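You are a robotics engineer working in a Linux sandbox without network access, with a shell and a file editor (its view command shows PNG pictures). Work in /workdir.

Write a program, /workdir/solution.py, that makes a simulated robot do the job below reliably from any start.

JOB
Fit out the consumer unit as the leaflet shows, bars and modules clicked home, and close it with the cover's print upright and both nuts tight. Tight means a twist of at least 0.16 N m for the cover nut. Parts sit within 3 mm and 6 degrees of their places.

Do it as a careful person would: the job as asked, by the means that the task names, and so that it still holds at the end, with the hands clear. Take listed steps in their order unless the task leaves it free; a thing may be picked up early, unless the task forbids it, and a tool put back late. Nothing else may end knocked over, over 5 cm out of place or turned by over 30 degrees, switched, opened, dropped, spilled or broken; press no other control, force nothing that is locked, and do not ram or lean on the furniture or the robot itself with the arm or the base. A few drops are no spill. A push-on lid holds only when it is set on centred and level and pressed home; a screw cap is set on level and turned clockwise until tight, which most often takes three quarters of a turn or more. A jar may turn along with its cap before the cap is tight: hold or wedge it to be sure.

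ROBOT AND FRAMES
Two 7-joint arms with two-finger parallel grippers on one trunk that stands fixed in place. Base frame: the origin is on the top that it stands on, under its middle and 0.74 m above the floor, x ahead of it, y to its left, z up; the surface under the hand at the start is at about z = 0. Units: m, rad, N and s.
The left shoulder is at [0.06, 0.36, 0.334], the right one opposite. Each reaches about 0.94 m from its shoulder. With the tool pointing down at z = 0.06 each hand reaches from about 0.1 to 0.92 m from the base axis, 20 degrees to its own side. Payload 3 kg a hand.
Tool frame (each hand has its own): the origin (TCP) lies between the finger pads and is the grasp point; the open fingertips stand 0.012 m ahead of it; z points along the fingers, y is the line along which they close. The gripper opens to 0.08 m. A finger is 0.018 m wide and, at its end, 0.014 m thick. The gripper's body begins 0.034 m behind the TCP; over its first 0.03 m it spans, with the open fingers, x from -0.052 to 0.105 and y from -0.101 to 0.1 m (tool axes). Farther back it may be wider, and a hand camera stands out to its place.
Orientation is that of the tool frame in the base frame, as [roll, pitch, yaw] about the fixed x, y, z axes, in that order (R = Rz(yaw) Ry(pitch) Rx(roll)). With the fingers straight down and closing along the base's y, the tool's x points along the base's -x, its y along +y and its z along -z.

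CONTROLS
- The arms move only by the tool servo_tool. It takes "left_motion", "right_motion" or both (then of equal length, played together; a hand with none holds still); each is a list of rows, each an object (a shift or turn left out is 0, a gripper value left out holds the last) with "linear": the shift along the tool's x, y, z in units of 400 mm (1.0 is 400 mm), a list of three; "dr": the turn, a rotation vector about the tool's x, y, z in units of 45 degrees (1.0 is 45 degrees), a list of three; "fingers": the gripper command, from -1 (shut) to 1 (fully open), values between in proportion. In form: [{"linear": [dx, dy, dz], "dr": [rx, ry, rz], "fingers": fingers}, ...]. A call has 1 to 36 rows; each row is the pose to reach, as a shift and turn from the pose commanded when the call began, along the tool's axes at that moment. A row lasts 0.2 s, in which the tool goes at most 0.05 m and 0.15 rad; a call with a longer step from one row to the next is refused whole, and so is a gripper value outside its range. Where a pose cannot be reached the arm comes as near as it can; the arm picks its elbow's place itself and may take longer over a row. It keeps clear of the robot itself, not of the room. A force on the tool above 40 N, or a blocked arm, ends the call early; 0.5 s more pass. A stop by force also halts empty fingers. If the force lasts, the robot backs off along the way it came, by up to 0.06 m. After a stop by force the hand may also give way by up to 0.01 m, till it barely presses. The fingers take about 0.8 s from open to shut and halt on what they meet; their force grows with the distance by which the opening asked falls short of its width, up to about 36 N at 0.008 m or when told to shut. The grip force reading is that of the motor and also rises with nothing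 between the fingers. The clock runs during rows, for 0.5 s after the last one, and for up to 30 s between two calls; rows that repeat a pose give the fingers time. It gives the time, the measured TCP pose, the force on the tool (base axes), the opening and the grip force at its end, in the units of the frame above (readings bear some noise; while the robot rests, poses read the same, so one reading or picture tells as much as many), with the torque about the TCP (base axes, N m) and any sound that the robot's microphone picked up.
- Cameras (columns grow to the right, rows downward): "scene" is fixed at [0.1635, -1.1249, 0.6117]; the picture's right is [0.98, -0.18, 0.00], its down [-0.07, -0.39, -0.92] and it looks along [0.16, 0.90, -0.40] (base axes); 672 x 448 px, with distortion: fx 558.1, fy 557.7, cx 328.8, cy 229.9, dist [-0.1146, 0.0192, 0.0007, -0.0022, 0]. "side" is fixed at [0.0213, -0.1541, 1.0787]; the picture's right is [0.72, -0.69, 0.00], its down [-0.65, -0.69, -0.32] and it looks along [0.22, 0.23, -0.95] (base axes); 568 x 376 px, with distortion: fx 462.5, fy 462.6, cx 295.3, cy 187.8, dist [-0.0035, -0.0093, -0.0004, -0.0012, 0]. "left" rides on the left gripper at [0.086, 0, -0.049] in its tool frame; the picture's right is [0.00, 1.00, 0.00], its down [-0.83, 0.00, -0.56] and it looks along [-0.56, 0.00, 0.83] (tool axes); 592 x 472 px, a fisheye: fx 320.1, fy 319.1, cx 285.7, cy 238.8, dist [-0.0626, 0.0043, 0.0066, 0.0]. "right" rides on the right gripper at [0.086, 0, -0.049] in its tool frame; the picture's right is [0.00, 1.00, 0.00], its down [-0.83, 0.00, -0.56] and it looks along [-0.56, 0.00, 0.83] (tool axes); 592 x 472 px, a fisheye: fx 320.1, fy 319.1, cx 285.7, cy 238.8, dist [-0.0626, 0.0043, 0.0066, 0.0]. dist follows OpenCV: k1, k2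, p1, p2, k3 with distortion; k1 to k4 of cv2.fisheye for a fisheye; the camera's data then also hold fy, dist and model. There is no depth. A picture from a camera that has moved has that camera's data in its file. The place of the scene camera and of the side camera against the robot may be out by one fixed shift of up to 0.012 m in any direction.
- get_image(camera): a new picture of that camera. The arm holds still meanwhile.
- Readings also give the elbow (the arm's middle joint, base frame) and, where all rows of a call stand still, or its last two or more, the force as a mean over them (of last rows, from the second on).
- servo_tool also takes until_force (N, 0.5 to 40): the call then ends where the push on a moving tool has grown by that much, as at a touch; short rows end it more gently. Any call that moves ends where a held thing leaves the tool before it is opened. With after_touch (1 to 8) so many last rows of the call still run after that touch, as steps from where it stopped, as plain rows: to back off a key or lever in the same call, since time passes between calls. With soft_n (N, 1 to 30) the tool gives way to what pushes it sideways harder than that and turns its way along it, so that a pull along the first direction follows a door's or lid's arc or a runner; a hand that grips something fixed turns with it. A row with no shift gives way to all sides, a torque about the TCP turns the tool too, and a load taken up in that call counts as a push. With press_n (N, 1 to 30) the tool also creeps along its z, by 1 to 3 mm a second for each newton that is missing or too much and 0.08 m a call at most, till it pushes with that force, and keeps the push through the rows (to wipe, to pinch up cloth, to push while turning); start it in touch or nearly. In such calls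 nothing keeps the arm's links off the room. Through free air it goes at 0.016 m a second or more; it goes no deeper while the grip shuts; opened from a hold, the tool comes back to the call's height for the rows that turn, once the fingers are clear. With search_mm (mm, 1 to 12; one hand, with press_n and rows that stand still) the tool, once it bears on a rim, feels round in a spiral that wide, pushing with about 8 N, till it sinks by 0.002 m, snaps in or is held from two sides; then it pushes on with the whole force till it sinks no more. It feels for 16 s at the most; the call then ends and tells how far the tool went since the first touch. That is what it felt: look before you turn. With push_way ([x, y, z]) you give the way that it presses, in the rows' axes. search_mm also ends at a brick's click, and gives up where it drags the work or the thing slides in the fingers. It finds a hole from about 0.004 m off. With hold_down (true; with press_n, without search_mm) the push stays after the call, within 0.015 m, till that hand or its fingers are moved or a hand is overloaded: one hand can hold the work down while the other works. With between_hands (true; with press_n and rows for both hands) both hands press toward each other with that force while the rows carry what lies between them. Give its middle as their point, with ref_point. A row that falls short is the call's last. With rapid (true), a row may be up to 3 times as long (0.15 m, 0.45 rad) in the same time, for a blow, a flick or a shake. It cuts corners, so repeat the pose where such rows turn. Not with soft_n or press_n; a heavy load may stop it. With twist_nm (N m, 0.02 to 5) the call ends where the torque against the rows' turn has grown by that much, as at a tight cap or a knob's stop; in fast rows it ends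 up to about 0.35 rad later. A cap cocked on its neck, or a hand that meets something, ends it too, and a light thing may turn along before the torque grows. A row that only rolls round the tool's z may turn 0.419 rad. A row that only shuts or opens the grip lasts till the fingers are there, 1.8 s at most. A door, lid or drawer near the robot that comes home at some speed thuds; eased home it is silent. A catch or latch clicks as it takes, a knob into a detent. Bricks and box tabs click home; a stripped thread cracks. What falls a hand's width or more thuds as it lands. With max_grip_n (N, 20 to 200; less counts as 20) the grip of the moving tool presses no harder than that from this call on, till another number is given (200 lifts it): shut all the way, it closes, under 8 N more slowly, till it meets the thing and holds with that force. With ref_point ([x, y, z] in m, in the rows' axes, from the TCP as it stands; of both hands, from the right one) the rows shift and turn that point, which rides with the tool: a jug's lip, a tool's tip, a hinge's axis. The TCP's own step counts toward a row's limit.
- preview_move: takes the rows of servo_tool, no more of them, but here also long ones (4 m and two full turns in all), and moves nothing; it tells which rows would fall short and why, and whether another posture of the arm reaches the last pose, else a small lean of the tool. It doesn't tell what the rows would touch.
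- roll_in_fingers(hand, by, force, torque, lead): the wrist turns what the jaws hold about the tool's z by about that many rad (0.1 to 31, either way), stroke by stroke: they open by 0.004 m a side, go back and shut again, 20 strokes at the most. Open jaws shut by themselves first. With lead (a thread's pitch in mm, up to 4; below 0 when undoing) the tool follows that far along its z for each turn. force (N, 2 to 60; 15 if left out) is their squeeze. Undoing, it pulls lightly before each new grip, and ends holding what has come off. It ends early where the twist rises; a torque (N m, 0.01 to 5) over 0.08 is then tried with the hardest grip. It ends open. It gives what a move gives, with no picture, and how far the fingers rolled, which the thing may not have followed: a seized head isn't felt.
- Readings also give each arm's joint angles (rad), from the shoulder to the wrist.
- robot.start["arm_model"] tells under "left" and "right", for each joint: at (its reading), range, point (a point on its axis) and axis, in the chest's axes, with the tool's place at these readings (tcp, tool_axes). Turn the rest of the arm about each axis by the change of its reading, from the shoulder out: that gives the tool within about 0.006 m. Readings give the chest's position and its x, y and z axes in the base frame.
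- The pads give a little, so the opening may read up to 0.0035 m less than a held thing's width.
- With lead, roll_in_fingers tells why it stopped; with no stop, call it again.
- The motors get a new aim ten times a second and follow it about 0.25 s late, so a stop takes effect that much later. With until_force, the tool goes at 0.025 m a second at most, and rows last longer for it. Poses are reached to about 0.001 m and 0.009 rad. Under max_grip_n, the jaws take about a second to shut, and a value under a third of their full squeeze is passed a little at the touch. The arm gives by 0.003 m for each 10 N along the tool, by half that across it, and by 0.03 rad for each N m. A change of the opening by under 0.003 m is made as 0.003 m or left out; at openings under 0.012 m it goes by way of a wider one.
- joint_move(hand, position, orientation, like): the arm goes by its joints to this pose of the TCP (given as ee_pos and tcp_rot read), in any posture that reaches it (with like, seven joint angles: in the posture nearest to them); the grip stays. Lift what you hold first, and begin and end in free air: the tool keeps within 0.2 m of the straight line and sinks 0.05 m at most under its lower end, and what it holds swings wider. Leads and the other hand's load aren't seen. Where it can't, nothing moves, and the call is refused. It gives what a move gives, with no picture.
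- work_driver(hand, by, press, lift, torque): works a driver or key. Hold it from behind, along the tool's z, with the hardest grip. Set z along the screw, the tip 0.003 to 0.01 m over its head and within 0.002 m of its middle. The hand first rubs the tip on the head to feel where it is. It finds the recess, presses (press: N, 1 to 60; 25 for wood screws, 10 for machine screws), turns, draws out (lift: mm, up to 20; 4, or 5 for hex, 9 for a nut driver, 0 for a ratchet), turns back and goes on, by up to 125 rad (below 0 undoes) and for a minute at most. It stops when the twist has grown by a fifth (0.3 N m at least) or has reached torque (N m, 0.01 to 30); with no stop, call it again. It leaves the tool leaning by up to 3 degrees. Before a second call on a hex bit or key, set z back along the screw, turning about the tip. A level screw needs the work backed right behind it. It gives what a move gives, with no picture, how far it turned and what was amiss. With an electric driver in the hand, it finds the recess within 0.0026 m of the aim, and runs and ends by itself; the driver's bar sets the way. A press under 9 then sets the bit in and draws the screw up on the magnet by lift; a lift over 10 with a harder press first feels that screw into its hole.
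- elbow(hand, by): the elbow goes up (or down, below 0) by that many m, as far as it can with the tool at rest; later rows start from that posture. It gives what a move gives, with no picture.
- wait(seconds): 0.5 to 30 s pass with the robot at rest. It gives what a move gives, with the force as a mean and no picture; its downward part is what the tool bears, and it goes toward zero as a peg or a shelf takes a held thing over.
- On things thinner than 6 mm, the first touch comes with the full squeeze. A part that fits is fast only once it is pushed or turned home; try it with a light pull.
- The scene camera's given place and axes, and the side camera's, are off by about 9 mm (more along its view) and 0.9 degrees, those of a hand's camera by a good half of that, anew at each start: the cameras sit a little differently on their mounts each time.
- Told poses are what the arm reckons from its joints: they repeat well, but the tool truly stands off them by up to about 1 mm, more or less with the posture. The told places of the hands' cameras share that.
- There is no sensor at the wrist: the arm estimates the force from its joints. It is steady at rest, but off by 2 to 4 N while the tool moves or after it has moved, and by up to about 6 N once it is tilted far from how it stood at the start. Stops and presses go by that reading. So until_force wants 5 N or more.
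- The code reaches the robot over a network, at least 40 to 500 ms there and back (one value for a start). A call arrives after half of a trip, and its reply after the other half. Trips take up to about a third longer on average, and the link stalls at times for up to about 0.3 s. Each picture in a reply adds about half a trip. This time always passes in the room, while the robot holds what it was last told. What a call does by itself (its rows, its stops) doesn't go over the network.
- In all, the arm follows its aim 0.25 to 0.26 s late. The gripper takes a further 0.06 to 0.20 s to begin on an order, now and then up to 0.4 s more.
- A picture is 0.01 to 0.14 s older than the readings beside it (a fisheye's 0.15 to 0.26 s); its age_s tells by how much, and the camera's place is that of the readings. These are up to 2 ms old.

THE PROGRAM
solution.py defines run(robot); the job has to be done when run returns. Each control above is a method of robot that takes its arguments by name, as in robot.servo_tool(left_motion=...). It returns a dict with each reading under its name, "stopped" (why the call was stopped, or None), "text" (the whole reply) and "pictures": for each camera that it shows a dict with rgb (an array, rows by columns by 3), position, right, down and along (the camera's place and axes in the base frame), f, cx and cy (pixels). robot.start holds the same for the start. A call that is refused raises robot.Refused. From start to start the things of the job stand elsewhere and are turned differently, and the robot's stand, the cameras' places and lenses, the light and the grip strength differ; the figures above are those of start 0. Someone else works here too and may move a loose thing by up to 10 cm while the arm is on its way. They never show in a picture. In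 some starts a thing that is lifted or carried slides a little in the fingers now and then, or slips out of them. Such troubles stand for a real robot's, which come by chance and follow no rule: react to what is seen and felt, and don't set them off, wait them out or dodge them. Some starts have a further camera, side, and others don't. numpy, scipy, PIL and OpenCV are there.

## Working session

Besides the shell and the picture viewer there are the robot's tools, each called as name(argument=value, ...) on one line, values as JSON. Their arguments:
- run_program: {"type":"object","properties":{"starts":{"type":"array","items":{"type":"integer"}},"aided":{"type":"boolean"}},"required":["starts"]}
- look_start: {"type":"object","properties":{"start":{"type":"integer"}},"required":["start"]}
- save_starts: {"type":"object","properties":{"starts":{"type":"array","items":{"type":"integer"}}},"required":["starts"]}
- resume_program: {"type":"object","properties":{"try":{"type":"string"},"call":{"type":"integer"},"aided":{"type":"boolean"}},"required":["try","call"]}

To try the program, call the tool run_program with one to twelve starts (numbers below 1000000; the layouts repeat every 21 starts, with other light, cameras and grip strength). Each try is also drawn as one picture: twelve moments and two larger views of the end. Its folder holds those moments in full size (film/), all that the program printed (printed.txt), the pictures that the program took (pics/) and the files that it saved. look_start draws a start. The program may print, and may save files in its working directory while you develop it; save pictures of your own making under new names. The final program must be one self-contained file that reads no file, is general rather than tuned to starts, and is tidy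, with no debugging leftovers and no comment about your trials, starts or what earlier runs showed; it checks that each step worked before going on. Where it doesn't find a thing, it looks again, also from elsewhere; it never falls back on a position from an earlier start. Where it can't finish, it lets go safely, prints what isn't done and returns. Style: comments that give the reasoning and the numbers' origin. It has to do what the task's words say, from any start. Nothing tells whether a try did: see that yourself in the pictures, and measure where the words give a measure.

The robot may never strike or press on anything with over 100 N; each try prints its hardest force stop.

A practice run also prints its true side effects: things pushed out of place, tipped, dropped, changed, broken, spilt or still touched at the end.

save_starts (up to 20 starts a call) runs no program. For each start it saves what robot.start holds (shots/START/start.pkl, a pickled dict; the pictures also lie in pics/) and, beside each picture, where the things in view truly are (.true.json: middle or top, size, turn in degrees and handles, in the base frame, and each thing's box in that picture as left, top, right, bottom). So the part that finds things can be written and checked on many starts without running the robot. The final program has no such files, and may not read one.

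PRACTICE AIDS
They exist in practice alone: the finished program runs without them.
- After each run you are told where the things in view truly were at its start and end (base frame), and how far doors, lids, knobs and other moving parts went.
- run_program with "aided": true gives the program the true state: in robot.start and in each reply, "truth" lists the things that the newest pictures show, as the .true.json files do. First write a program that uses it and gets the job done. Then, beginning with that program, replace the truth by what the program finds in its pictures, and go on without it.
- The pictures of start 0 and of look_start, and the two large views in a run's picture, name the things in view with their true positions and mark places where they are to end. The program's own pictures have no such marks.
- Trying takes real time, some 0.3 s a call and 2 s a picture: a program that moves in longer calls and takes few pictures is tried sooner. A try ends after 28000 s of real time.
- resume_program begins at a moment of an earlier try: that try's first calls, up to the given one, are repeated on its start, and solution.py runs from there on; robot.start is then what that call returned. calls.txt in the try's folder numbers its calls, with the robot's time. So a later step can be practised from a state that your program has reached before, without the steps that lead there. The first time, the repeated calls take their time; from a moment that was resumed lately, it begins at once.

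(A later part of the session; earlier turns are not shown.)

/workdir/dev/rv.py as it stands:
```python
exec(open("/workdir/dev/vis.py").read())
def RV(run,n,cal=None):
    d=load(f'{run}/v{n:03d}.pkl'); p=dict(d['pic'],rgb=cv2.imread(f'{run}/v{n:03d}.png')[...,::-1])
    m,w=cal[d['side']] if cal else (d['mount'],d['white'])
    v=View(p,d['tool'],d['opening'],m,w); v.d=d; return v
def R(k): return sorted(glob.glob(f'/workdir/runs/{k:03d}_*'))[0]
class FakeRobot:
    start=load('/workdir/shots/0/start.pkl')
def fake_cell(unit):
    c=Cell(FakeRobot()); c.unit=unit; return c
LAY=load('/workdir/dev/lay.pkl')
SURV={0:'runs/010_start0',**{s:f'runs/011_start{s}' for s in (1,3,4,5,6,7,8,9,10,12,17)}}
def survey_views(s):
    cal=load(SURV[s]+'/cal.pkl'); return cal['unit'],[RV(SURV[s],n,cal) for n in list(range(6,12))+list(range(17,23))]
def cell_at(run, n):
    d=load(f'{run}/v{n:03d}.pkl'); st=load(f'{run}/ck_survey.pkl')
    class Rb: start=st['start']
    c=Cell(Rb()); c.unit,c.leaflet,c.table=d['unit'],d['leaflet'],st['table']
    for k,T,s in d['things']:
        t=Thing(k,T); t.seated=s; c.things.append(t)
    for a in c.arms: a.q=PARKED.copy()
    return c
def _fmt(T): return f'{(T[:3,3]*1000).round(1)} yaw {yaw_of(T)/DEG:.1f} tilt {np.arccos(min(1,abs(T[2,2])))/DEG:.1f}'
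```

```bash
cd /workdir; wc -l src/*; cat src/i_turn.py
```

```text
     7 src/_head.txt
    90 src/a_base.py
   139 src/b_kin.py
   191 src/c_model.py
   168 src/d_vision.py
    74 src/e_find.py
   197 src/e_search.py
   214 src/f_arm.py
   119 src/g_cell.py
   357 src/h_survey.py
   263 src/i_grasp.py
    93 src/i_turn.py
   330 src/j_handle.py
   167 src/k_seat.py
   135 src/l_close.py
    78 src/y_run.py
  2622 total


# ---------------------------------------------------------------- standing up what has fallen

@functools.lru_cache
def pinches(kind):
    """Every way to close the jaws on two parallel faces of a thing: tool poses, widths, and the areas that the pads get."""
    shape, found = SHAPES[kind], []
    pad = np.array(list(itertools.product(range(-8, 9, 2), range(-7, 12, 2))))
    finger = np.array(list(itertools.product(np.arange(-10.5, 11, 3), np.arange(-22.5, 14, 3))))
    for axis in range(3):
        # The thing's near and far surfaces along the closing axis, on a 1 mm grid across it.
        frame = np.roll(np.eye(3), axis - 1, axis=0)
        half = np.abs(frame.T) @ shape.size / 2 / MM
        x, z = np.meshgrid(np.arange(-100, 101), np.arange(-100, 101), indexing='ij')
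        starts = shape.centre + np.c_[x.ravel(), 0 * x.ravel(), z.ravel()] * MM @ frame.T
        faces = [1 - shape.cast(starts + s * frame[:, 1], np.tile(-s * frame[:, 1], (len(starts), 1)))[0].reshape(x.shape)
                 for s in (1, -1)]
        ticks = (np.r_[-np.arange(3, h + 10, 3), np.arange(0, h + 10, 3)] for h in half[[0, 2]])
        places = np.array(list(itertools.product(*ticks)))
        for R in turn(1, np.arange(0, 360, 15) * DEG):
            under = [np.round(places[:, None] + part @ R[::2, ::2].T).astype(int) + 100 for part in (pad, finger)]
            pads, fingers = ([face[spots[..., 0], spots[..., 1]] for face in faces] for spots in under)
            outer = [np.maximum(p.max(axis=1), f.max(axis=1)) for p, f in zip(pads, fingers)]
            touch = [p > o[:, None] - 0.4 * MM for p, o in zip(pads, outer)]
            # Pads that bear on different spots would twist the thing out.
            area = np.minimum(np.minimum(*(t.sum(axis=1) for t in touch)), 3 * (touch[0] & touch[1]).sum(axis=1) + 6) * 4
            width = outer[0] + outer[1]
            for i in np.flatnonzero((area >= 12) & (width < 0.069) & (width > 0.006)):
                middle = shape.centre + frame @ (places[i, 0] * MM, (outer[0][i] - outer[1][i]) / 2, places[i, 1] * MM)
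                found += [(pose(middle, frame @ R @ turn(2, flip)), width[i], area[i]) for flip in (0, np.pi)]
    return [np.array(column) for column in zip(*found)]


def over_table(tools, openings):
    """The room under the hand: for the corners of its fingertips exactly, for the rest less 3 mm to spare, and for the
    wrist (47 mm in radius, 192 mm behind the TCP) above the loose things."""
    x, y, z, height = tools[:, 2].T
    tips = height + 0.012 * z - 0.009 * np.abs(x) - (openings / 2 + 0.014) * np.abs(y)
    body = carry_balls(tools[:, :3, :3], tools[:, :3, 3], balls(HAND_BALLS))
    wrist = height - 0.192 * z - 0.047 - LOOSE_TOP * MM - ROOM_GAP
    return np.minimum.reduce([tips, (body[..., 2] - body[..., 3]).min(axis=1) - 0.003, wrist])


def resting_poses(kind):
    """(turnings still needed, slant, pose) for the ways to set a thing down: on a face, though not on the comb's teeth,
    or 15 degrees aslant if it is squat enough to right itself."""
    shape, found = SHAPES[kind], []
    for left, R in list(zip(TURNINGS[kind], FACES))[kind == 'comb':5]:
        size = np.abs(R) @ shape.size
        found += [(left, abs(slant), shape.resting(turn(axis, slant * DEG) @ R))
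                  for axis, slant in ((0, 0), (0, 15), (0, -15), (1, 15), (1, -15))
                  if left < 3 and (not slant or size[1 - axis] > 0.55 * size[2])]
    return sorted(found, key=lambda rest: rest[:2])


def turnings(cell, thing, T, most=2):
    """Yields, best first, (choice, turnings left, resting pose): how to take a thing that lies at T, and how it can be
    set down in that grasp. Leaning one way to take it and the other way to set it down turns it by a quarter."""
    G, width, area = pinches(thing.kind)
    tools, opening = T @ G, np.minimum(width + 0.014, OPEN)
    lean, roll = np.arccos(np.clip(-tools[:, 2, 2], -1, 1)) / DEG, np.arcsin(np.abs(tools[:, 2, 1]).clip(0, 1)) / DEG
    usable = np.flatnonzero((roll < 40) & (over_table(tools, opening) > 0.0012))
    # A thing droops where its weight has a long lever on a small patch of the pads.
    lever = np.linalg.norm((tools[:, :3, 3] - apply(T, thing.shape.centre))[:, :2], axis=1) / MM
    cost = 0.25 * lean + 0.3 * roll + (100 + 4 * lever) / np.sqrt(np.minimum(area, 200))
    solids, own = cell.solids(without=thing), thing.shape.solids(T)
    near = [s for s in solids[1:] if box_gap(np.r_[T[:3, 3], 0.26][None], [s]) < 0] + own
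    for part in np.array_split(usable, len(usable) // 200 + 1):
        for same in [part[width[part].round(3) == size] for size in np.unique(width[part].round(3))]:
            sizes = opening[same[0]] - np.array([0, 0.008])  # in a tight place the jaws come less wide
            gaps = np.array([hand_gap(tools[same], size, near) for size in sizes]) / MM
            gap, opening[same] = gaps.max(axis=0), sizes[(gaps[1] > gaps[0]) * (gaps[0] < 2) * 1]
            cost[same] += np.where(gap > 0.7, 4 * np.clip(5 - gap, 0, 5), np.inf)
    options, face = [], face_of(thing.shape, T)
    for left, slant, rest in resting_poses(thing.kind):
        there = rest @ G[usable]
        fits = (np.abs(there[:, 2, 1]) < 0.01) & (over_table(there, opening[usable]) > 0.002)
        totals = cost[usable] + 70 * left + slant + 0.25 * np.arccos(np.clip(-there[:, 2, 2], -1, 1)) / DEG
        totals += 200 * (face is not None and left >= TURNINGS[thing.kind][face])  # merely moving it is the last resort
        options += [(total, i, left, rest)
                    for total, i in zip(totals[fits], usable[fits]) if np.isfinite(total) and left <= most]
    tried = collections.Counter()
    for total, i, left, rest in sorted(options, key=lambda o: o[0]):
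        for arm in sorted(cell.arms, key=lambda arm: np.linalg.norm(arm.chain.shoulder - T[:3, 3])):
            key = arm.side, G[i, :3, :3].round(2).tobytes(), left
            tried[key] += 1
            if tried[key] in (1, 6):
                grasp = Grasp(cost[i], G[i], width[i], opening[i])
                way = access(arm, tools[i], opening[i], solids, thing.shape.wire(grasp.held), 0.0005, own=own)
                if way:
                    tried[key] = 6
                    yield Choice(total, arm, grasp, way), left, rest
```

```bash
cd /workdir; cat dev/t86.py; cat dev/m6.py; cat dev/mk.sh; cat dev/tows.sh; cat dev/final.py
```

```text
# dry run of the fetch planning over layouts
exec(open("dev/rv.py").read())
def pick(choice, thing):
    a=choice.arm; a.load,a.held,a.width=thing,choice.grasp.held,choice.grasp.width; line.append(f'{thing.kind[:3]}:{a.side[0]}{choice.cost:.0f}'); return True
def put_down(arm, spot):
    arm.load.T=spot; arm.load=None; line.append(f'->({spot[0,3]:.2f},{spot[1,3]:.2f},{yaw_of(spot)/DEG:.0f})')
def find_again(c,k): pass
def tow(cell, bar, goal):
    pl=next(tow_plans(cell,bar,goal),None)
    if not pl: return False
    bar.T=pl[-1][-1]; line.append(f"[{pl[0].side[0]} {'push' if abs(pl[1][0,3])>0.058 else 'tow'} {len(pl[-1])} lean {np.arccos(-pl[1][2,2].clip(-1,1))/DEG:.0f}]"); return True
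for s in map(int,sys.argv[1:]):
    L=LAY[s]; uy=[t for t in L if 'comb' in t['name']][0]['centre'][1]+0.27; U=flat(0.36,uy,-np.pi/2)
    c=fake_cell(U); c.things=[Thing(k,T) for k,T in truth_parts(L)]; c.things+=[Thing('holder',t.T) for t in c.things if t.kind=='comb']
    ps=[(0.477,uy-0.377),(0.585,uy-0.357)]; c.things+=[Thing('nut',flat(*p,0)) for p in ps]
    c.leaflet=flat(0.503,uy-0.015,(-1)**s*0.087)@LEANING; c.note_table(); line=[]; t0=time.time()
    c.things+=[]
    for i,(k,m,p) in enumerate(STEPS[:2]):
        c.goals = {kind: c.unit @ place for kind, _, place in STEPS + STEPS[:i:-1] + [STEPS[i]]}
        if not c.loose(k): line.append(k+'?'); continue
        try: a=fetch(c,k); t=a.load; a.load=None
        except Trouble as e: line.append(f'FAIL {e}'); t=c.loose(k)[0]
        t.T=U@(COMB_SEAT if k=='comb' else p); t.seated=True
    print(s,' '.join(line),round(time.time()-t0),'s',flush=True)
FIRST, LAST = 0, 2
def run(robot):
    global VERBOSE
    cell = begin(robot)
    try:
        if not STATE:
            survey(cell); checkpoint(cell, 'survey')
        elif not any(t.kind == 'holder' for t in cell.things):
            cell.things += [Thing('holder', t.T) for t in cell.things if t.kind == 'comb']
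        VERBOSE = True
        for i, step in list(enumerate(STEPS))[sum(t.seated and t.kind != 'holder' for t in cell.things):LAST]:
            print('STEP', i, step[0])
            do_step(cell, i)
            checkpoint(cell, i)
        _print('done')
    except (Trouble, Hopeless) as t:
        _print('gave up', t)
    clear_hands(cell)
#!/bin/bash
# mk.sh main.py [checkpoint.pkl]
cd /workdir; cat src/[a-y]_*.py dev/hook.py "$1" > solution.py
if [ -n "$2" ]; then python3 -c "
import sys,base64,zlib,pickle
b=open('$2','rb').read(); print('resume at call',pickle.loads(b)['n'],file=sys.stderr); print('STATE =',repr(base64.b64encode(zlib.compress(b)).decode()))" >> solution.py; fi
python3 -m py_compile solution.py
#!/bin/bash
grep -e '  tow ' -e '^[a-z]' -e sight -e ' w0.0' -e '  choice' -e '  turn' -e '  shift' -e 'passed its' $1/log.txt | grep -v 'touch$' | sed 's/^ *//; s/\(v[0-9]* *\)\{2,\}/v.. /; s/the force on the tool//' | cut -c1-118 | head -${2:-40}
"""Builds the final solution.py: the sources without the development's debug lines."""
import glob, re, ast, subprocess
head = open('/workdir/src/_head.txt').read()
text = head + ''.join(open(f).read() for f in sorted(glob.glob('/workdir/src/[a-y]_*.py')))
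text = ''.join(l for l in text.splitlines(True) if not re.match(r'\s*debug\(', l))
assert 'debug' not in text and '_fmt' not in text
ast.parse(text)
open('/workdir/solution.py', 'w').write(text)
print(len(text.splitlines()), 'lines; longest', max(map(len, text.splitlines())))
```

```bash
cd /workdir; cat src/j_handle.py
```

```text
# ---------------------------------------------------------------- taking, carrying and putting down

def sight(arm, thing):
    """Measure a thing on the table afresh, and see that its neighbours are still there. If too little of it shows from
    where the arm stands, the arm looks round it and comes back."""
    cell, view, posture = arm.cell, arm.look(), arm.q
    views, shown = [view], sample(view.clear, view.project(thing.shape.wire(thing.T)[None, :, :3])).mean()
    if (shown < 0.7 and thing.kind != 'cover') or len(Edges(view, thing.shape, thing.T, cell.scene(thing)).points) < 15:
        views += look_round(arm, apply(thing.T, thing.shape.centre), 0.24)
        arm.travel(posture)
    for other in [t for t in cell.loose() if np.linalg.norm(t.T[:2, 3] - thing.T[:2, 3]) < 0.13]:
        scene = cell.scene(without=other)
        edges = Edges(view, other.shape, other.T, scene)
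        if other is thing or (len(edges.points) > 40 and edges.support(other.T[None], 3)[0] < 0.3):
            # A long thing also fits fairly well when it has moved along its length, so the search is widened once.
            first = refine(views, other.shape, other.T, scene, span=6)
            T, support = max(first, refine(views, other.shape, first[0], scene, span=18), key=lambda found: found[1])
            debug(f'sight {other.kind} {support:.2f}', inv(other.T) @ T)
            if support > (0.5 if other is thing else 0.3):
                other.T = T if other is thing else other.T
            else:
                cell.lose(other)
                raise Trouble(f'the {other.kind} is no longer in its place')
    if identify(cell, views, thing):
        raise Trouble('a module is not what it seemed from afar')


def check_load(arm):
    if arm.opening < arm.width - 4 * MM:
        raise Trouble(f'the {arm.load.kind} has slipped out of the fingers')


def pick(choice, thing):
    """False if it turns out that the hand cannot get there that way. A grasp that fails is not tried again."""
    arm, grasp, planned = choice.arm, choice.grasp, thing.T @ choice.grasp.G
    arm.take_over()
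    try:
        arm.travel(choice.posture)
    except NoWay:
        arm.failures.append(planned)
        return False
    if arm.opening < 0.055:
        arm.grip(0.06)
    sight(arm, thing)
    T, way = thing.T @ grasp.G, (choice.above - planned)[:3, 3]
    above, near = moved(T, way), moved(T, way / way[2] * 0.04)
    arm.failures.append(T)
    room = hand_gap([T, near], grasp.opening, arm.cell.solids(without=thing)).min()
    if room < 0.0005 or not arm.reaches([above, near, T]):
        return False
    arm.move(above, opening=grasp.opening)
    arm.descend(near)
    touched = arm.go(T, step=0.003, until_force=TOUCH)
    blocked = touched and np.linalg.norm((arm.tool - T)[:3, 3]) > 2.5 * MM
    if not blocked:
        if touched:
            arm.go(raised(arm.aim, 0.7 * MM))
        arm.grip(SHUT)
    if blocked or not -4 * MM < arm.opening - grasp.width < 2.5 * MM:
        arm.grip(grasp.opening)
        arm.go(above)
        arm.cell.lose(thing)
        raise Trouble(f'the fingers did not close on the {thing.kind} as they should')
    arm.failures.pop()
    # The jaws centre and align the thing; along the pads it stays where it was, however far off the hand has stopped.
    arm.load, arm.held, arm.width = thing, moved(grasp.held, (inv(arm.tool) @ T)[:3, 3] * [1, 0, 1]), arm.opening
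    if thing.fallen:  # it may be caught on something
        arm.go(moved(arm.tool, way / way[2] * 0.012), step=0.002)
    arm.move(above, step=0.015)
    check_load(arm)
    return True


def locate_unit(cell, view):
    """The unit as this camera sees it now, so that the camera's and the arm's own errors cancel."""
    fixed = cell.clipped()
    shape = Shape(np.concatenate([SHAPES['unit'].rows] + [t.shape.shifted((inv(cell.unit) @ t.T)[:3, 3]) for t in fixed]))
    others = [(t.shape, t.T) for t in cell.things if t not in fixed]
    unit, support = fit([view], shape, cell.unit, others, [0.0015] * 3 + [0.004] * 3, (4, 3, 2, 1.5))
    debug(f'unit {support:.2f}', inv(cell.unit) @ unit)
    return unit if support > 0.6 else cell.unit


def observe(arm, droop=16):
    """From one picture: how the load sits in the fingers, turned by up to `droop` degrees, and where the unit is."""
    cell, thing, view = arm.cell, arm.load, arm.look()
    check_load(arm)
    others, T = cell.scene(without=thing), arm.tool @ arm.held
    # Flat pads leave a thing free only to slide between them and to turn about their common axis.
    slides = grid(x=np.arange(-9, 9.1, 1.5), z=np.arange(-6, 12.1, 1.5), pitch=range(-droop, droop + 1, 4))
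    slid = scan([view], thing.shape, T, others, slides, 3, arm.tool)
    slid, slid_support = fit([view], thing.shape, T, others, (0.003, 0.0005, 0.003, 0.005, 0.04, 0.005),
                             (4, 3, 2, 1.5), arm.tool, slid)
    T, support = fit([view], thing.shape, T, others, (0.0004, 0.0003, 0.0004, 0.003, 0.005, 0.003), (3, 2, 1.5), arm.tool)
    debug(f'held {thing.kind} {support:.2f}', inv(arm.tool) @ T @ inv(arm.held))
    debug(f'slid {thing.kind} {slid_support:.2f}', inv(arm.tool) @ slid @ inv(arm.held))
    if slid_support > support + 0.08:
        T, support = slid, slid_support
    if support < 0.45 and len(Edges(view, thing.shape, T, others).points) >= 8:  # over its own colour nothing shows
        raise Trouble(f'the {thing.kind} does not sit in the fingers as it should')
    arm.held, thing.T = inv(arm.tool) @ T, T
    return locate_unit(cell, view)


def carry(arm, goals):
    """Bring the load above the one of some equal goals that suits the arm, and return that."""
    way = delivery(arm, arm.load, arm.held, arm.width, goals, margin=-0.002)
    if way is None:
        raise Trouble(f'the {arm.side} arm cannot bring the {arm.load.kind} there in this grasp')
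    # Between the unit and the leaflet there is no room for a hand, so things from back there go round in front.
    behind = (inv(arm.cell.unit) @ arm.aim @ arm.held)[1, 3]
    if behind > 0.09:
        front = moved(arm.aim, -(behind + 0.03) * arm.cell.unit[:3, 1])
        q = arm.chain.follow(arm.chain.follow(arm.q, front), front)
        if arm.spare(q[None], arm.burden())[0] > 0:
            arm.travel(q)
    arm.travel(way[1])
    check_load(arm)
    return way[3]


def let_go(arm, opening):
    """Take the weight off, open, and rise till the hand is above everything."""
    arm.go(arm.tool)
    arm.load.T = arm.tool @ arm.held
    arm.grip(opening)
    arm.load = None
    withdraw(arm)


def withdraw(arm):
    """Straight up until the hand and its load are above everything."""
    T, q = arm.aim, arm.q
    for _ in range(12):
        if box_gap(arm.chain.body(q[None], arm.burden())[-1], arm.cell.heaps())[0] > TRAVEL_GAP + 0.003:
            break
        T = raised(T, 0.015)
        q = arm.chain.follow(q, T)
    if T is not arm.aim:
        arm.go(T, step=0.015)


def put_down(arm, spot):
    thing = arm.load
    carry(arm, [spot])
    if thing.fallen:  # held far off its middle, it may have drooped, and would fall again
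        with contextlib.suppress(Trouble):
            observe(arm, 28)
        carry(arm, [spot])
    T = spot @ inv(arm.held)
    arm.descend(raised(T, 0.03))
    arm.touch(raised(T, -0.003), 0.003)
    check_load(arm)
    let_go(arm, arm.width + 12 * MM)
    thing.T, thing.tries = spot, 0


def free_spots(arm, thing, grasp, rest, away=None):
    """Yields clear places, best first, where an arm can set a thing down in a resting pose; not near `away`."""
    cell = arm.cell
    solids, plain, outline = cell.solids(without=thing), grasps(thing.kind)[0], thing.shape.wire(rest)[::3]
    spots, border = [], min(np.linalg.norm(outline[:, :2], axis=1).max(), 0.08)
    for x, y in itertools.product(np.arange(0.15, 0.5, 0.025), np.arange(-0.5, 0.5, 0.025)):
        inside = cv2.pointPolygonTest(cell.table, (float(x), float(y)), True)
        near = [s for s in solids if np.linalg.norm(s[0][:2, 3] - (x, y)) < np.linalg.norm(s[1]) + 0.2]
        if inside < border or box_gap(balls([(x / MM, y / MM, 10, 18)]), near[1:]) < 0:
            continue
        if away is not None and np.linalg.norm(away.T[:2, 3] - (x, y)) < 0.14 + thing.shape.radius / 2:
            continue
        poses = np.array([flat(x, y, yaw_of(cell.unit) + yaw) for yaw in np.arange(-180, 180, 30) * DEG])
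        room = box_gap(carry_balls(poses[:, :3, :3], poses[:, :3, 3], outline), near[1:])
        poses = poses @ rest
        fits = (room > 0.014) & (hand_gap(poses @ inv(grasp.held), grasp.width + 12 * MM, near[1:]) > 0.003)
        if rest[2, 2] > 0.9:
            fits &= hand_gap(poses @ plain.G, plain.opening, near) > 0.002
        from_bases = min([np.hypot(x, y)] + [np.linalg.norm(arm.chain.shoulder[:2] - (x, y)) for arm in cell.arms])
        # Best are roomy places away from the mast and the arms' bases that need a short trip and little turning.
        spots += [(min(r, 0.05) + 0.3 * min(from_bases, 0.28) - 0.03 * np.linalg.norm(thing.T[:2, 3] - (x, y))
                   - 0.008 * np.linalg.norm(untwist(inv(thing.T) @ T)[3:]), T) for r, T in zip(room[fits], poses[fits])]
    ranked, turns = [T for _, T in sorted(spots, key=lambda s: -s[0])], collections.defaultdict(itertools.count)
    # After the very best, all directions take turns, since a thing can be taken again only in some of them.
    ranked[24:] = sorted(ranked[24:], key=lambda T: next(turns[T[:3, :3].tobytes()]))
    for T in ranked[:400]:
        if delivery(arm, thing, grasp.held, grasp.width + 7 * MM, [T], margin=0.001):
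            yield T


def onward(cell, thing, spots, goal, limit=np.inf):
    """Of some places for a thing, the one from which it best goes on to its goal, or else one where it can be taken
    at less cost than `limit`."""
    for target, most in ((goal, 22), (goal, 35), (goal, 65), (None, min(50, limit))):
        for T in spots:
            if choose(cell, thing, T, target, limit=most):
                return T
    return None


def set_aside(arm, goal):
    """Put down whatever the hand holds, the right way up if it can."""
    cell, thing = arm.cell, arm.load
    grasp = Grasp(0, inv(arm.held), arm.width, arm.width)
    homes = [T for t in cell.things if t.kind == 'holder' and thing.kind == 'comb' for T in twins('comb', t.T)]
    home = delivery(arm, thing, arm.held, arm.width, homes)
    if home:
        return put_down(arm, home[3])
    for left, _, rest in resting_poses(thing.kind):
        spots = list(itertools.islice(free_spots(arm, thing, grasp, rest), 12))
        if spots:
            best = None if left else onward(cell, thing, spots, goal)
            return put_down(arm, spots[0] if best is None else best)
    raise Trouble(f'there is no room to put the {thing.kind} down')


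def turning_plan(cell, thing, T, most=2, tries=10):
    """(choice, places) for turning a thing at T so that the turnings then left can be done too; None if there is no way."""
    for choice, left, rest in itertools.islice(turnings(cell, thing, T, most), tries):
        spots = free_spots(choice.arm, thing, choice.grasp, rest)
        spots = (S for S in itertools.islice(spots, 0, 60, 3)
                 if not left or turning_plan(cell, thing, laid_flat(thing.shape, S), left - 1, 2))
        spots = list(itertools.islice(spots, 1 if left else None))
        if spots:
            return choice, spots
    return None


def stand_up(cell, thing, goal):
    """Bring a fallen thing one turning nearer to standing, or one that stands to a roomier place. False if no hand can."""
    plan = turning_plan(cell, thing, thing.T)
    if plan:
        choice, spots = plan
        best = onward(cell, thing, spots, goal) if len(spots) > 1 else None
        debug(f'turn {thing.kind} {choice.arm.side} cost {choice.cost:.0f} w {choice.grasp.width:.3f} {_fmt(thing.T @ choice.grasp.G)} -> {_fmt(spots[0] @ choice.grasp.G)}')
        if pick(choice, thing):
            put_down(choice.arm, spots[0] if best is None else best)
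            if thing.kind in MODULES or face_of(thing.shape, thing.T) is None:
                cell.lose(thing)  # only a new look tells which module it is, or how a slanted thing has settled
    return bool(plan)


def tow_plans(cell, thing, goal):
    def useful(T):
        return turning_plan(cell, thing, T, tries=3) if thing.fallen else choose(cell, thing, T, goal, limit=65)

    return itertools.islice(glide_plans(cell, thing, useful), 0, 60, 3)


def tow(cell, thing, goal):
    """Draw a thing out of a corner with the fingertips. False if no hand can."""
    for arm, G, (_, posture, above), path in tow_plans(cell, thing, goal):
        arm.take_over()
        arm.failures.append(path[0] @ G)  # if the thing does not come along, another hold is tried
        arm.travel(posture)
        sight(arm, thing)
        tools, above = thing.T @ inv(path[0]) @ path @ G, thing.T @ inv(path[0]) @ above
        debug(f'tow {arm.side} {_fmt(tools[0])} -> {_fmt(tools[-1])}')
        if not arm.reaches([above, *tools]):
            continue
        way = (above - tools[0])[:3, 3] / (above - tools[0])[2, 3]
        arm.move(above, opening=SHUT)
        arm.descend(moved(tools[0], 0.012 * way))
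        arm.descend(raised(tools[0], 0.005))
        sink = 0.0
        if abs(G[0, 3]) < thing.shape.size[0] / 2 + 0.015:  # on top of it, not behind it
            arm.touch(raised(tools[0], -0.004), 0.001)
            # One more millimetre adds about 4 N, so that the fingertips stay on through the arm's small errors.
            sink = arm.tool[2, 3] - tools[0][2, 3] - MM
        arm.play([raised(T, sink) for T in tools], until_force=25)
        thing.T = laid_flat(thing.shape, arm.tool @ inv(G))
        withdraw(arm)
        if thing.fallen or thing.kind not in BARS:
            cell.lose(thing)
        return True
    return False


def shift(cell, thing, goal):
    """Stand a thing in a better place; if no hand can get at it, a neighbour that is in the way. False if neither works."""
    def in_the_way(other):
        cell.things.remove(other)
        way = next(turnings(cell, thing, thing.T), None) if thing.fallen else choose(cell, thing, thing.T)
        cell.things.append(other)
        return way

    near = [t for t in cell.loose() if t is not thing and not t.fallen and t.kind != 'comb'
            and np.linalg.norm(t.T[:2, 3] - thing.T[:2, 3]) < 0.13 + t.shape.radius / 2]
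    for mover in itertools.chain([] if thing.fallen else [thing], filter(in_the_way, near)):
        choice = choose(cell, mover, mover.T)
        if not choice:
            continue
        upright = resting_poses(mover.kind)[0][2]
        if mover is thing:
            spots = itertools.islice(free_spots(choice.arm, mover, choice.grasp, upright), 12)
            spot = onward(cell, thing, list(spots), goal, choice.cost - 10)
        else:
            spot = next(free_spots(choice.arm, mover, choice.grasp, upright, away=thing), None)
        if spot is not None:
            debug(f'shift {mover.kind} {choice.arm.side} cost {choice.cost:.0f} {_fmt(mover.T @ choice.grasp.G)} {_fmt(spot)}')
            if pick(choice, mover):
                put_down(choice.arm, spot)
            return True
    return False


def fetch(cell, kind):
    """Take a thing of this kind so that it can go to its goal. First all that has fallen is stood up, from the top
    down; and if no thing can be taken so, one is moved to a better place."""
    goal = cell.goals[kind]
    for _ in range(14):
        find_again(cell, kind)
        fallen = sorted((t for t in cell.things if t.fallen), key=lambda t: -apply(t.T, t.shape.centre)[2])
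        if any(stand_up(cell, t, cell.goals[t.kind]) for t in fallen):
            continue
        things = cell.loose(kind)
        choices = [(None if t.fallen else choose(cell, t, t.T, goal, 65), t) for t in things]
        choice, thing = min(choices, key=lambda c: c[0].cost if c[0] else np.inf, default=(None, None))
        if choice:
            debug(f'choice {choice.arm.side} cost {choice.cost:.0f} q {choice.posture.round(1)} {_fmt(thing.T @ choice.grasp.G)}')
            if pick(choice, thing):
                return choice.arm
        elif thing and kind in BARS and not thing.fallen and tow(cell, thing, goal):
            continue
        elif not any(way(cell, t, goal) for way in (shift, stand_up, tow) for t in things):
            break
    for arm in cell.arms:
        arm.failures.clear()  # with nothing else left, they get another chance
    for thing in cell.loose(kind):
        cell.lose(thing)  # and a new look may show that it does not lie as it seemed to
    raise Trouble(f'no hand can get at the {kind}')
```

```bash
cd /workdir; cat src/i_grasp.py
```

```text
# ---------------------------------------------------------------- choosing a grasp

RELEASE = 5 * MM  # how much wider than a thing the jaws open to let go of it in a tight place
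TOW_GAP = 2.5 * MM  # kept between a hand that tows and all else
DIP = 9  # degrees by which the comb goes in aslant


class Grasp:
    """The tool's pose G in a thing's frame, the thing's width there and the opening to come with."""

    def __init__(self, cost, G, width, opening, seats=False, held=None):
        self.cost, self.G, self.width, self.opening = cost, G, width, opening
        self.seats = seats  # the thing may go home in this grasp, if there is room for the hand
        self.held = inv(G) if held is None else held


def from_above(cost, point, yaw, lean, width, opening, seats=True, skew=0):
    """A grasp given in mm and degrees. Jaws that close askew turn the thing into line."""
    G, aligned = (pose(np.array(point) * MM, downward(angle * DEG, lean * DEG)) for angle in (yaw + skew, yaw))
    return Grasp(cost, G, width * MM, opening * MM, seats, inv(aligned))


def grasps(kind):
    """Ways to hold a thing, the plainest first. The odd ones serve only to move it out of a corner."""
    found = []
    for yaw, lean in itertools.product((0, 180), (0, 15, -15, 30, -30, 45, -45, 60, -60)):
        cost = 0.6 * abs(lean)
        aside = np.sin(lean * DEG) * (1 if yaw else -1)  # how far the hand leans over to the thing's right
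        drop = 12 * np.cos(lean * DEG) + 9 * abs(aside)  # the fingers' lowest corner below the TCP
        if kind in MODULES:
            # By the nose, 3 mm above the shoulders, with the fingers clear of the neighbour on the left.
            wide = kind in ('red', 'yellow')
            x = 3 * (not wide) + 7 * aside
            found.append(from_above(cost, (x, 0, SHOULDER + 3 + drop), yaw, lean, 45, 58, -0.1 < aside < 0.6))
            if abs(lean) > 40:
                x = np.sign(aside) * (8 + 9 * wide)
                found.append(from_above(cost + 5, (x, 0, SHOULDER + 2 + drop), yaw, lean, 45, 58, False))
            width = 35.6 if wide else 17.6
            found += [from_above(40 + cost + 0.3 * abs(y), (0, y, z), yaw + 90, lean, width, width + 12, False)
                      for y, z in ((0, 58), (15, 58), (-15, 58), (30, 38), (-30, 38))]
        elif kind in BARS and abs(lean) <= 30:
            # Low on the plastic, or by the brass where the hand must stay high. Off the middle a bar would droop.
            found += [from_above(cost, (0, 0, 4.5 + drop), yaw, lean, 14, 28),
                      from_above(cost + 20, (0, 0, 15.5 + drop), yaw, lean, 8, 22)]
        elif kind == 'inlet':
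            for skew in (0, 25, -25):
                found += [from_above(cost + abs(skew), (0, 0, 12 + drop), yaw, lean, 13.6, 28 + 0.5 * abs(skew),
                                     skew == 0 and abs(lean) <= 30, skew),
                          from_above(cost + 15 + 1.5 * abs(skew), (0, 0, 12 + drop), yaw + 90, lean, 30.4, 46,
                                     False, 0.6 * skew)]
        elif kind == 'comb' and lean == 0:
            # Near one end and by the top 7 mm, so that the far end dips when the hand is upright.
            found += [from_above(0, (end * 38, 0, 26), yaw, end * DIP * (1 if yaw else -1), 8, 24) for end in (-1, 1)]
        elif kind == 'cover' and abs(lean) <= 30:
            found += [from_above(cost, (0, y, COVER_TOP + 2.5 + drop), yaw, lean, 12, 30) for y in (-60, 60)]
        elif kind == 'nut' and abs(lean) <= 30:
            found += [from_above(cost, (0, 0, 10.5 + drop), yaw + swing, lean, 19.5, 34, lean == 0)
                      for swing in range(0, 180, 30)]
    return sorted(found, key=lambda g: g.cost)


def hand_gap(poses, opening, solids):
    poses = np.array(poses)
    return box_gap(carry_balls(poses[:, :3, :3], poses[:, :3, 3], balls(HAND_BALLS + finger_balls(opening))), solids)


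def access(arm, T, opening, solids, load, margin=0.002, straight=False, own=()):
    """The best way down to the tool pose T and up again: (cost, posture above, pose above), or None.

    `load` are points of what the hand brings or takes, in the tool frame, and `own` its boxes as it lies.
    A `straight` way is upright.
    """
    def load_gap(P):
        return box_gap(carry_balls(P[None, :3, :3], P[None, :3, 3], load), solids)[0]

    def cramped(P):
        return hand_gap([P], opening, solids) < margin or (own and hand_gap([P], opening, own) < 0.0005)

    def snags(way):
        """The balls leave out the fingertips' inner corners, which may catch on the thing on a slanted way."""
        corners = apply(T, [(x, side * opening / 2, 0.012) for x in (-0.009, 0, 0.009) for side in (-1, 1)])
        passed = corners + np.arange(0, 0.045, 0.0015)[:, None, None] * way / way[2]
        gaps = box_gap(np.dstack([passed, np.zeros(passed.shape[:2])]), own)
        return gaps.min() < min(gaps[0] - 0.0005, 0.002)

    fingers, sunk = balls(finger_balls(opening)), min(load_gap(T), 0)
    if cramped(T) or (own and arm.has_failed_at(T)):
        return None
    outward = (T[:3, 3] - arm.chain.shoulder) * [1, 1, 0]
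    ways = [UP] if straight else [UP, UP - 0.7 * T[:3, 2], UP - 4 * T[:3, 2], UP + 0.6 * outward / np.linalg.norm(outward)]
    options, tried = arm.ranked(T, fingers, low=True), []
    for cost, start in options:
        # From a much twisted posture the servo swings the elbow back, and the tool strays meanwhile.
        twisted = abs(start[2]) + abs(wrap(start[4], np.pi)) > 1.6
        if twisted or len(tried) > 3 or any(np.abs(start - q).max() < 0.3 for q in tried):
            continue
        tried.append(start)
        for way in ways:
            q = start
            if any(cramped(moved(T, way / way[2] * rise)) for rise in (0.0075, 0.0225)) or (own and snags(way)):
                continue
            for rise in np.arange(0.015, 0.25, 0.015):
                above = moved(T, way / way[2] * rise)
                q = arm.chain.follow(q, above)
                if arm.spare(q[None], fingers, low=True)[0] < 0 or cramped(above) or load_gap(above) < sunk - 0.001:
                    break
                if rise > 0.055 and arm.spare(q[None], np.r_[fingers, load])[0] > 0.002:
                    return cost + 5 * (way is not UP), q, above
    return None


class Choice:
    """An arm and a grasp for a thing, with the way to it."""

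    def __init__(self, cost, arm, grasp, way):
        self.cost, self.arm, self.grasp, self.posture, self.above = cost, arm, grasp, way[1], way[2]


def twins(kind, T):
    """The poses in which a thing looks and works the same."""
    count = {'nut': 12, 'neutral': 2, 'earth': 2, 'inlet': 2, 'comb': 2}.get(kind, 1)
    return [T @ flat(0, 0, 2 * np.pi * i / count) for i in range(count)]


def delivery(arm, thing, held, width, goals, margin=-0.0005):
    """The best way to bring a held thing down to one of some goals: (cost, posture above, pose above, goal), or None."""
    solids, load = arm.cell.solids(without=thing), thing.shape.wire(held)
    ways = []
    for goal in goals:
        way = access(arm, goal @ inv(held), width, solids, np.zeros((1, 4)), margin, straight=True)
        if way and hand_gap([goal @ inv(held)], width + RELEASE, solids) > margin:
            q, above = way[1:]
            for _ in range(10):
                if arm.spare(q[None], np.r_[balls(finger_balls(width)), load])[0] > 0.002:
                    ways.append((way[0], q, above, goal))
                    break
                above = raised(above, 0.015)
                q = arm.chain.follow(q, above)
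    return min(ways, key=lambda w: w[0], default=None)


def choose(cell, thing, T, goal=None, limit=np.inf):
    """The best grasp on a thing at T; with a goal, one in which it can also go home there."""
    solids, own, best = cell.solids(without=thing), thing.shape.solids(T), None
    for grasp in grasps(thing.kind):
        if grasp.cost > (best.cost if best else limit) - 8:
            break
        for arm in cell.arms if goal is None or grasp.seats else ():
            way = access(arm, T @ grasp.G, grasp.opening, solids, thing.shape.wire(grasp.held), own=own)
            home = way and (goal is None and (0,) or delivery(arm, thing, grasp.held, grasp.width, twins(thing.kind, goal)))
            if home:
                cost = grasp.cost + way[0] + home[0] + 20 * np.linalg.norm(T[:2, 3] - arm.chain.shoulder[:2])
                if cost < (best.cost if best else limit):
                    best = Choice(cost, arm, grasp, way)
    return best


# ---------------------------------------------------------------- towing what cannot be grasped where it lies

def arcs(T, ahead):
    """Ways for a bar to glide along its own length (`ahead` is 1 or -1) while it turns, as lists of poses."""
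    for length, bend in itertools.product(np.arange(0.03, 0.2, 0.03), np.arange(-75, 76, 15) * DEG):
        count = int(length / 0.01)
        half = flat(0, 0, bend / count / 2)
        if abs(bend) < length / 0.07:  # in a tighter curve the end would be dragged sideways
            yield list(itertools.accumulate([half @ pose((ahead * 0.01, 0, 0)) @ half] * count, np.matmul, initial=T))


def slides(T, middle, clear):
    """The shortest ways, in steps of 7 mm and 7 degrees about its middle, on which a thing at T can slide through `clear`
    poses. One in 27 is enough to choose from."""
    paths, front, own = {(0, 0, 0): [T]}, [(0, 0, 0)], inv(middle) @ T
    for _ in range(21):
        steps = {node: last for last in sorted(front, key=lambda last: -np.dot(last, last))
                 for node in itertools.product(*((i - 1, i, i + 1) for i in last)) if node not in paths and abs(node[2]) < 10}
        poses = np.array([middle @ flat(7 * MM * x, 7 * MM * y, 7 * DEG * yaw) @ own for x, y, yaw in steps] + [T])
        for (node, last), P, free in zip(steps.items(), poses, clear(poses)):
            paths[node] = paths[last] + [P] if free else None
        front = [node for node in steps if paths[node]]
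    return [path for node, path in paths.items() if path and any(node) and not any(i % 3 for i in node)]


def top_spots(thing):
    """Level poses on top of a thing's main body, with x along it: in its middle and, if it is long, near its ends."""
    body, half = max(thing.shape.solids(thing.T), key=lambda box: box[1].prod())
    along, spots = body[:3, half.argmax()] * half.max(), []
    for share in (0, -0.8, 0.8) if half.max() > 0.02 else (0,):
        above = body[:3, 3] + share * along + UP
        depth = thing.shape.cast(apply(inv(thing.T), above), -thing.T[2:3, :3])[0][0]
        spots.append(pose(above - depth * UP, turn(2, np.arctan2(along[1], along[0]))))
    return spots


def fingerholds(cell, thing, solids, spots, yaws=range(0, 360, 15), leans=(45, 35, 20, 0, -20, -30, -40)):
    """Ways to set the shut fingertips on some spots, best first: (cost, arm, the tool's pose on the thing, way down).
    Leaning by more than 45 degrees they get no hold on a top."""
    found = []
    for spot, yaw, lean in itertools.product(spots, yaws, leans):
        # The fingertips' edges are 9 mm off the tool's axis and 12 mm ahead of the TCP. The lower one goes on the spot.
        T = spot @ pose(R=downward(yaw * DEG, lean * DEG)) @ pose((0.009 * np.sign(lean), 0, -0.012))
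        hand = apply(T, balls(HAND_BALLS)[:, :3])
        from_bases = min(np.linalg.norm(hand[:, :2] - arm.chain.shoulder[:2], axis=1).min() for arm in cell.arms)
        if from_bases < 0.105 or hand_gap([raised(T, 0.005)], SHUT, thing.shape.solids(thing.T)) < 0:
            continue
        for arm in cell.arms:
            way = not arm.has_failed_at(T) and access(arm, T, SHUT, solids, np.zeros((1, 4)), TOW_GAP)
            if way:
                found.append((way[0] + 0.3 * abs(lean) + 0.3 * abs(yaw % 180 - 90), arm, inv(thing.T) @ T, way))
    return sorted(found, key=lambda hold: hold[0])


def glide_plans(cell, thing, useful):
    """Beside an arm's base, the leaflet or the unit there may be no room for the hand's long side. Fingertips on a
    thing's top can tow it elsewhere, best to a pose for which `useful` holds.

    Yields (arm, the tool's pose on the thing, way down, the thing's poses), the most promising first.
    """
    solids, spots = cell.solids(without=thing), top_spots(thing)
    near = [s for s in solids[1:] if box_gap(np.r_[spots[0][:3, 3], 0.3][None], [s]) < 0]
    bases = np.array([arm.chain.shoulder[:2] for arm in cell.arms])

    def room(poses, points=thing.shape.wire(WORLD)[::3]):
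        points = carry_balls(poses[:, :3, :3], poses[:, :3, 3], points)
        from_bases = np.linalg.norm(points[..., None, :2] - bases, axis=-1).min(axis=(1, 2)) - 0.075
        return np.minimum.reduce([from_bases] + [box_gap(points, [s]) for s in near])

    def clear(poses):
        """No nearer to other things, nor to the table's edge, than is safe or than the thing already is."""
        poses = np.array([thing.T, *poses])
        inside = np.array([cv2.pointPolygonTest(cell.table, tuple(map(float, T[:2, 3])), True) for T in poses])
        gaps = room(poses)
        return ((gaps > min(gaps[0] - MM, (2 if thing.fallen else 8) * MM)) & (inside >= min(inside[0] - 0.01, 0.02)))[1:]

    def merit(path):
        """The hand that takes the thing across its length will reach 100 mm to both sides."""
        end, side = np.array(path[-1:]), [(0, y, 0.035) for y in (-0.1, -0.05, 0, 0.05, 0.1)]
        free = [room(end, np.c_[apply(inv(thing.T) @ spot, side), np.zeros(5)])[0] for spot in spots]
        return min(free[0], 0.075) + min(max(free), 0.03) + 0.5 * min(room(end)[0], 0.03) - 0.0005 * len(path)

    groups = []
    if thing.kind in BARS and not thing.fallen:
        # Only lengthwise, or it would topple: drawn by its front end, or pushed straight on from behind.
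        for ahead in (-1, 1):
            paths = [path for path in arcs(thing.T, ahead) if clear(path).all()]
            front, behind = thing.T @ pose((ahead * 0.03, 0, 0.022)), thing.T @ pose((-ahead * 0.06, 0, 0))
            groups += [(paths, fingerholds(cell, thing, solids, [front])),
                       ([path for path in paths if np.allclose(path[0][:, 0], path[-1][:, 0])],
                        fingerholds(cell, thing, solids, [raised(behind, 0.003)], (90, 270), (60, 55, 50, 45, 35, 0, -30)))]
    else:
        groups.append((slides(thing.T, spots[0], clear), fingerholds(cell, thing, solids, spots)))
    ends = [(path, holds) for paths, holds in groups for path in paths if holds]
    ends.sort(key=lambda end: -merit(end[0]))
    # If no hold lasts all the way to a useful pose, the rest is done with another.
    for choosy, share in ((True, 1), (True, 0.6), (True, 0.3), (False, 1)):
        for path, holds in ends[:100]:
            part = path[:max(int(share * len(path)), 3)]
            tows = (hold for hold in holds if hand_gap(part @ hold[2], SHUT, solids).min() > TOW_GAP
                    and all(hold[1].clear_along(hold[3][1], [hold[3][2], *(part @ hold[2])], SHUT)))
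            tow = next(tows, None)
            if tow and (not choosy or useful(laid_flat(thing.shape, path[-1]))):
                yield tow[1:] + (part,)
```

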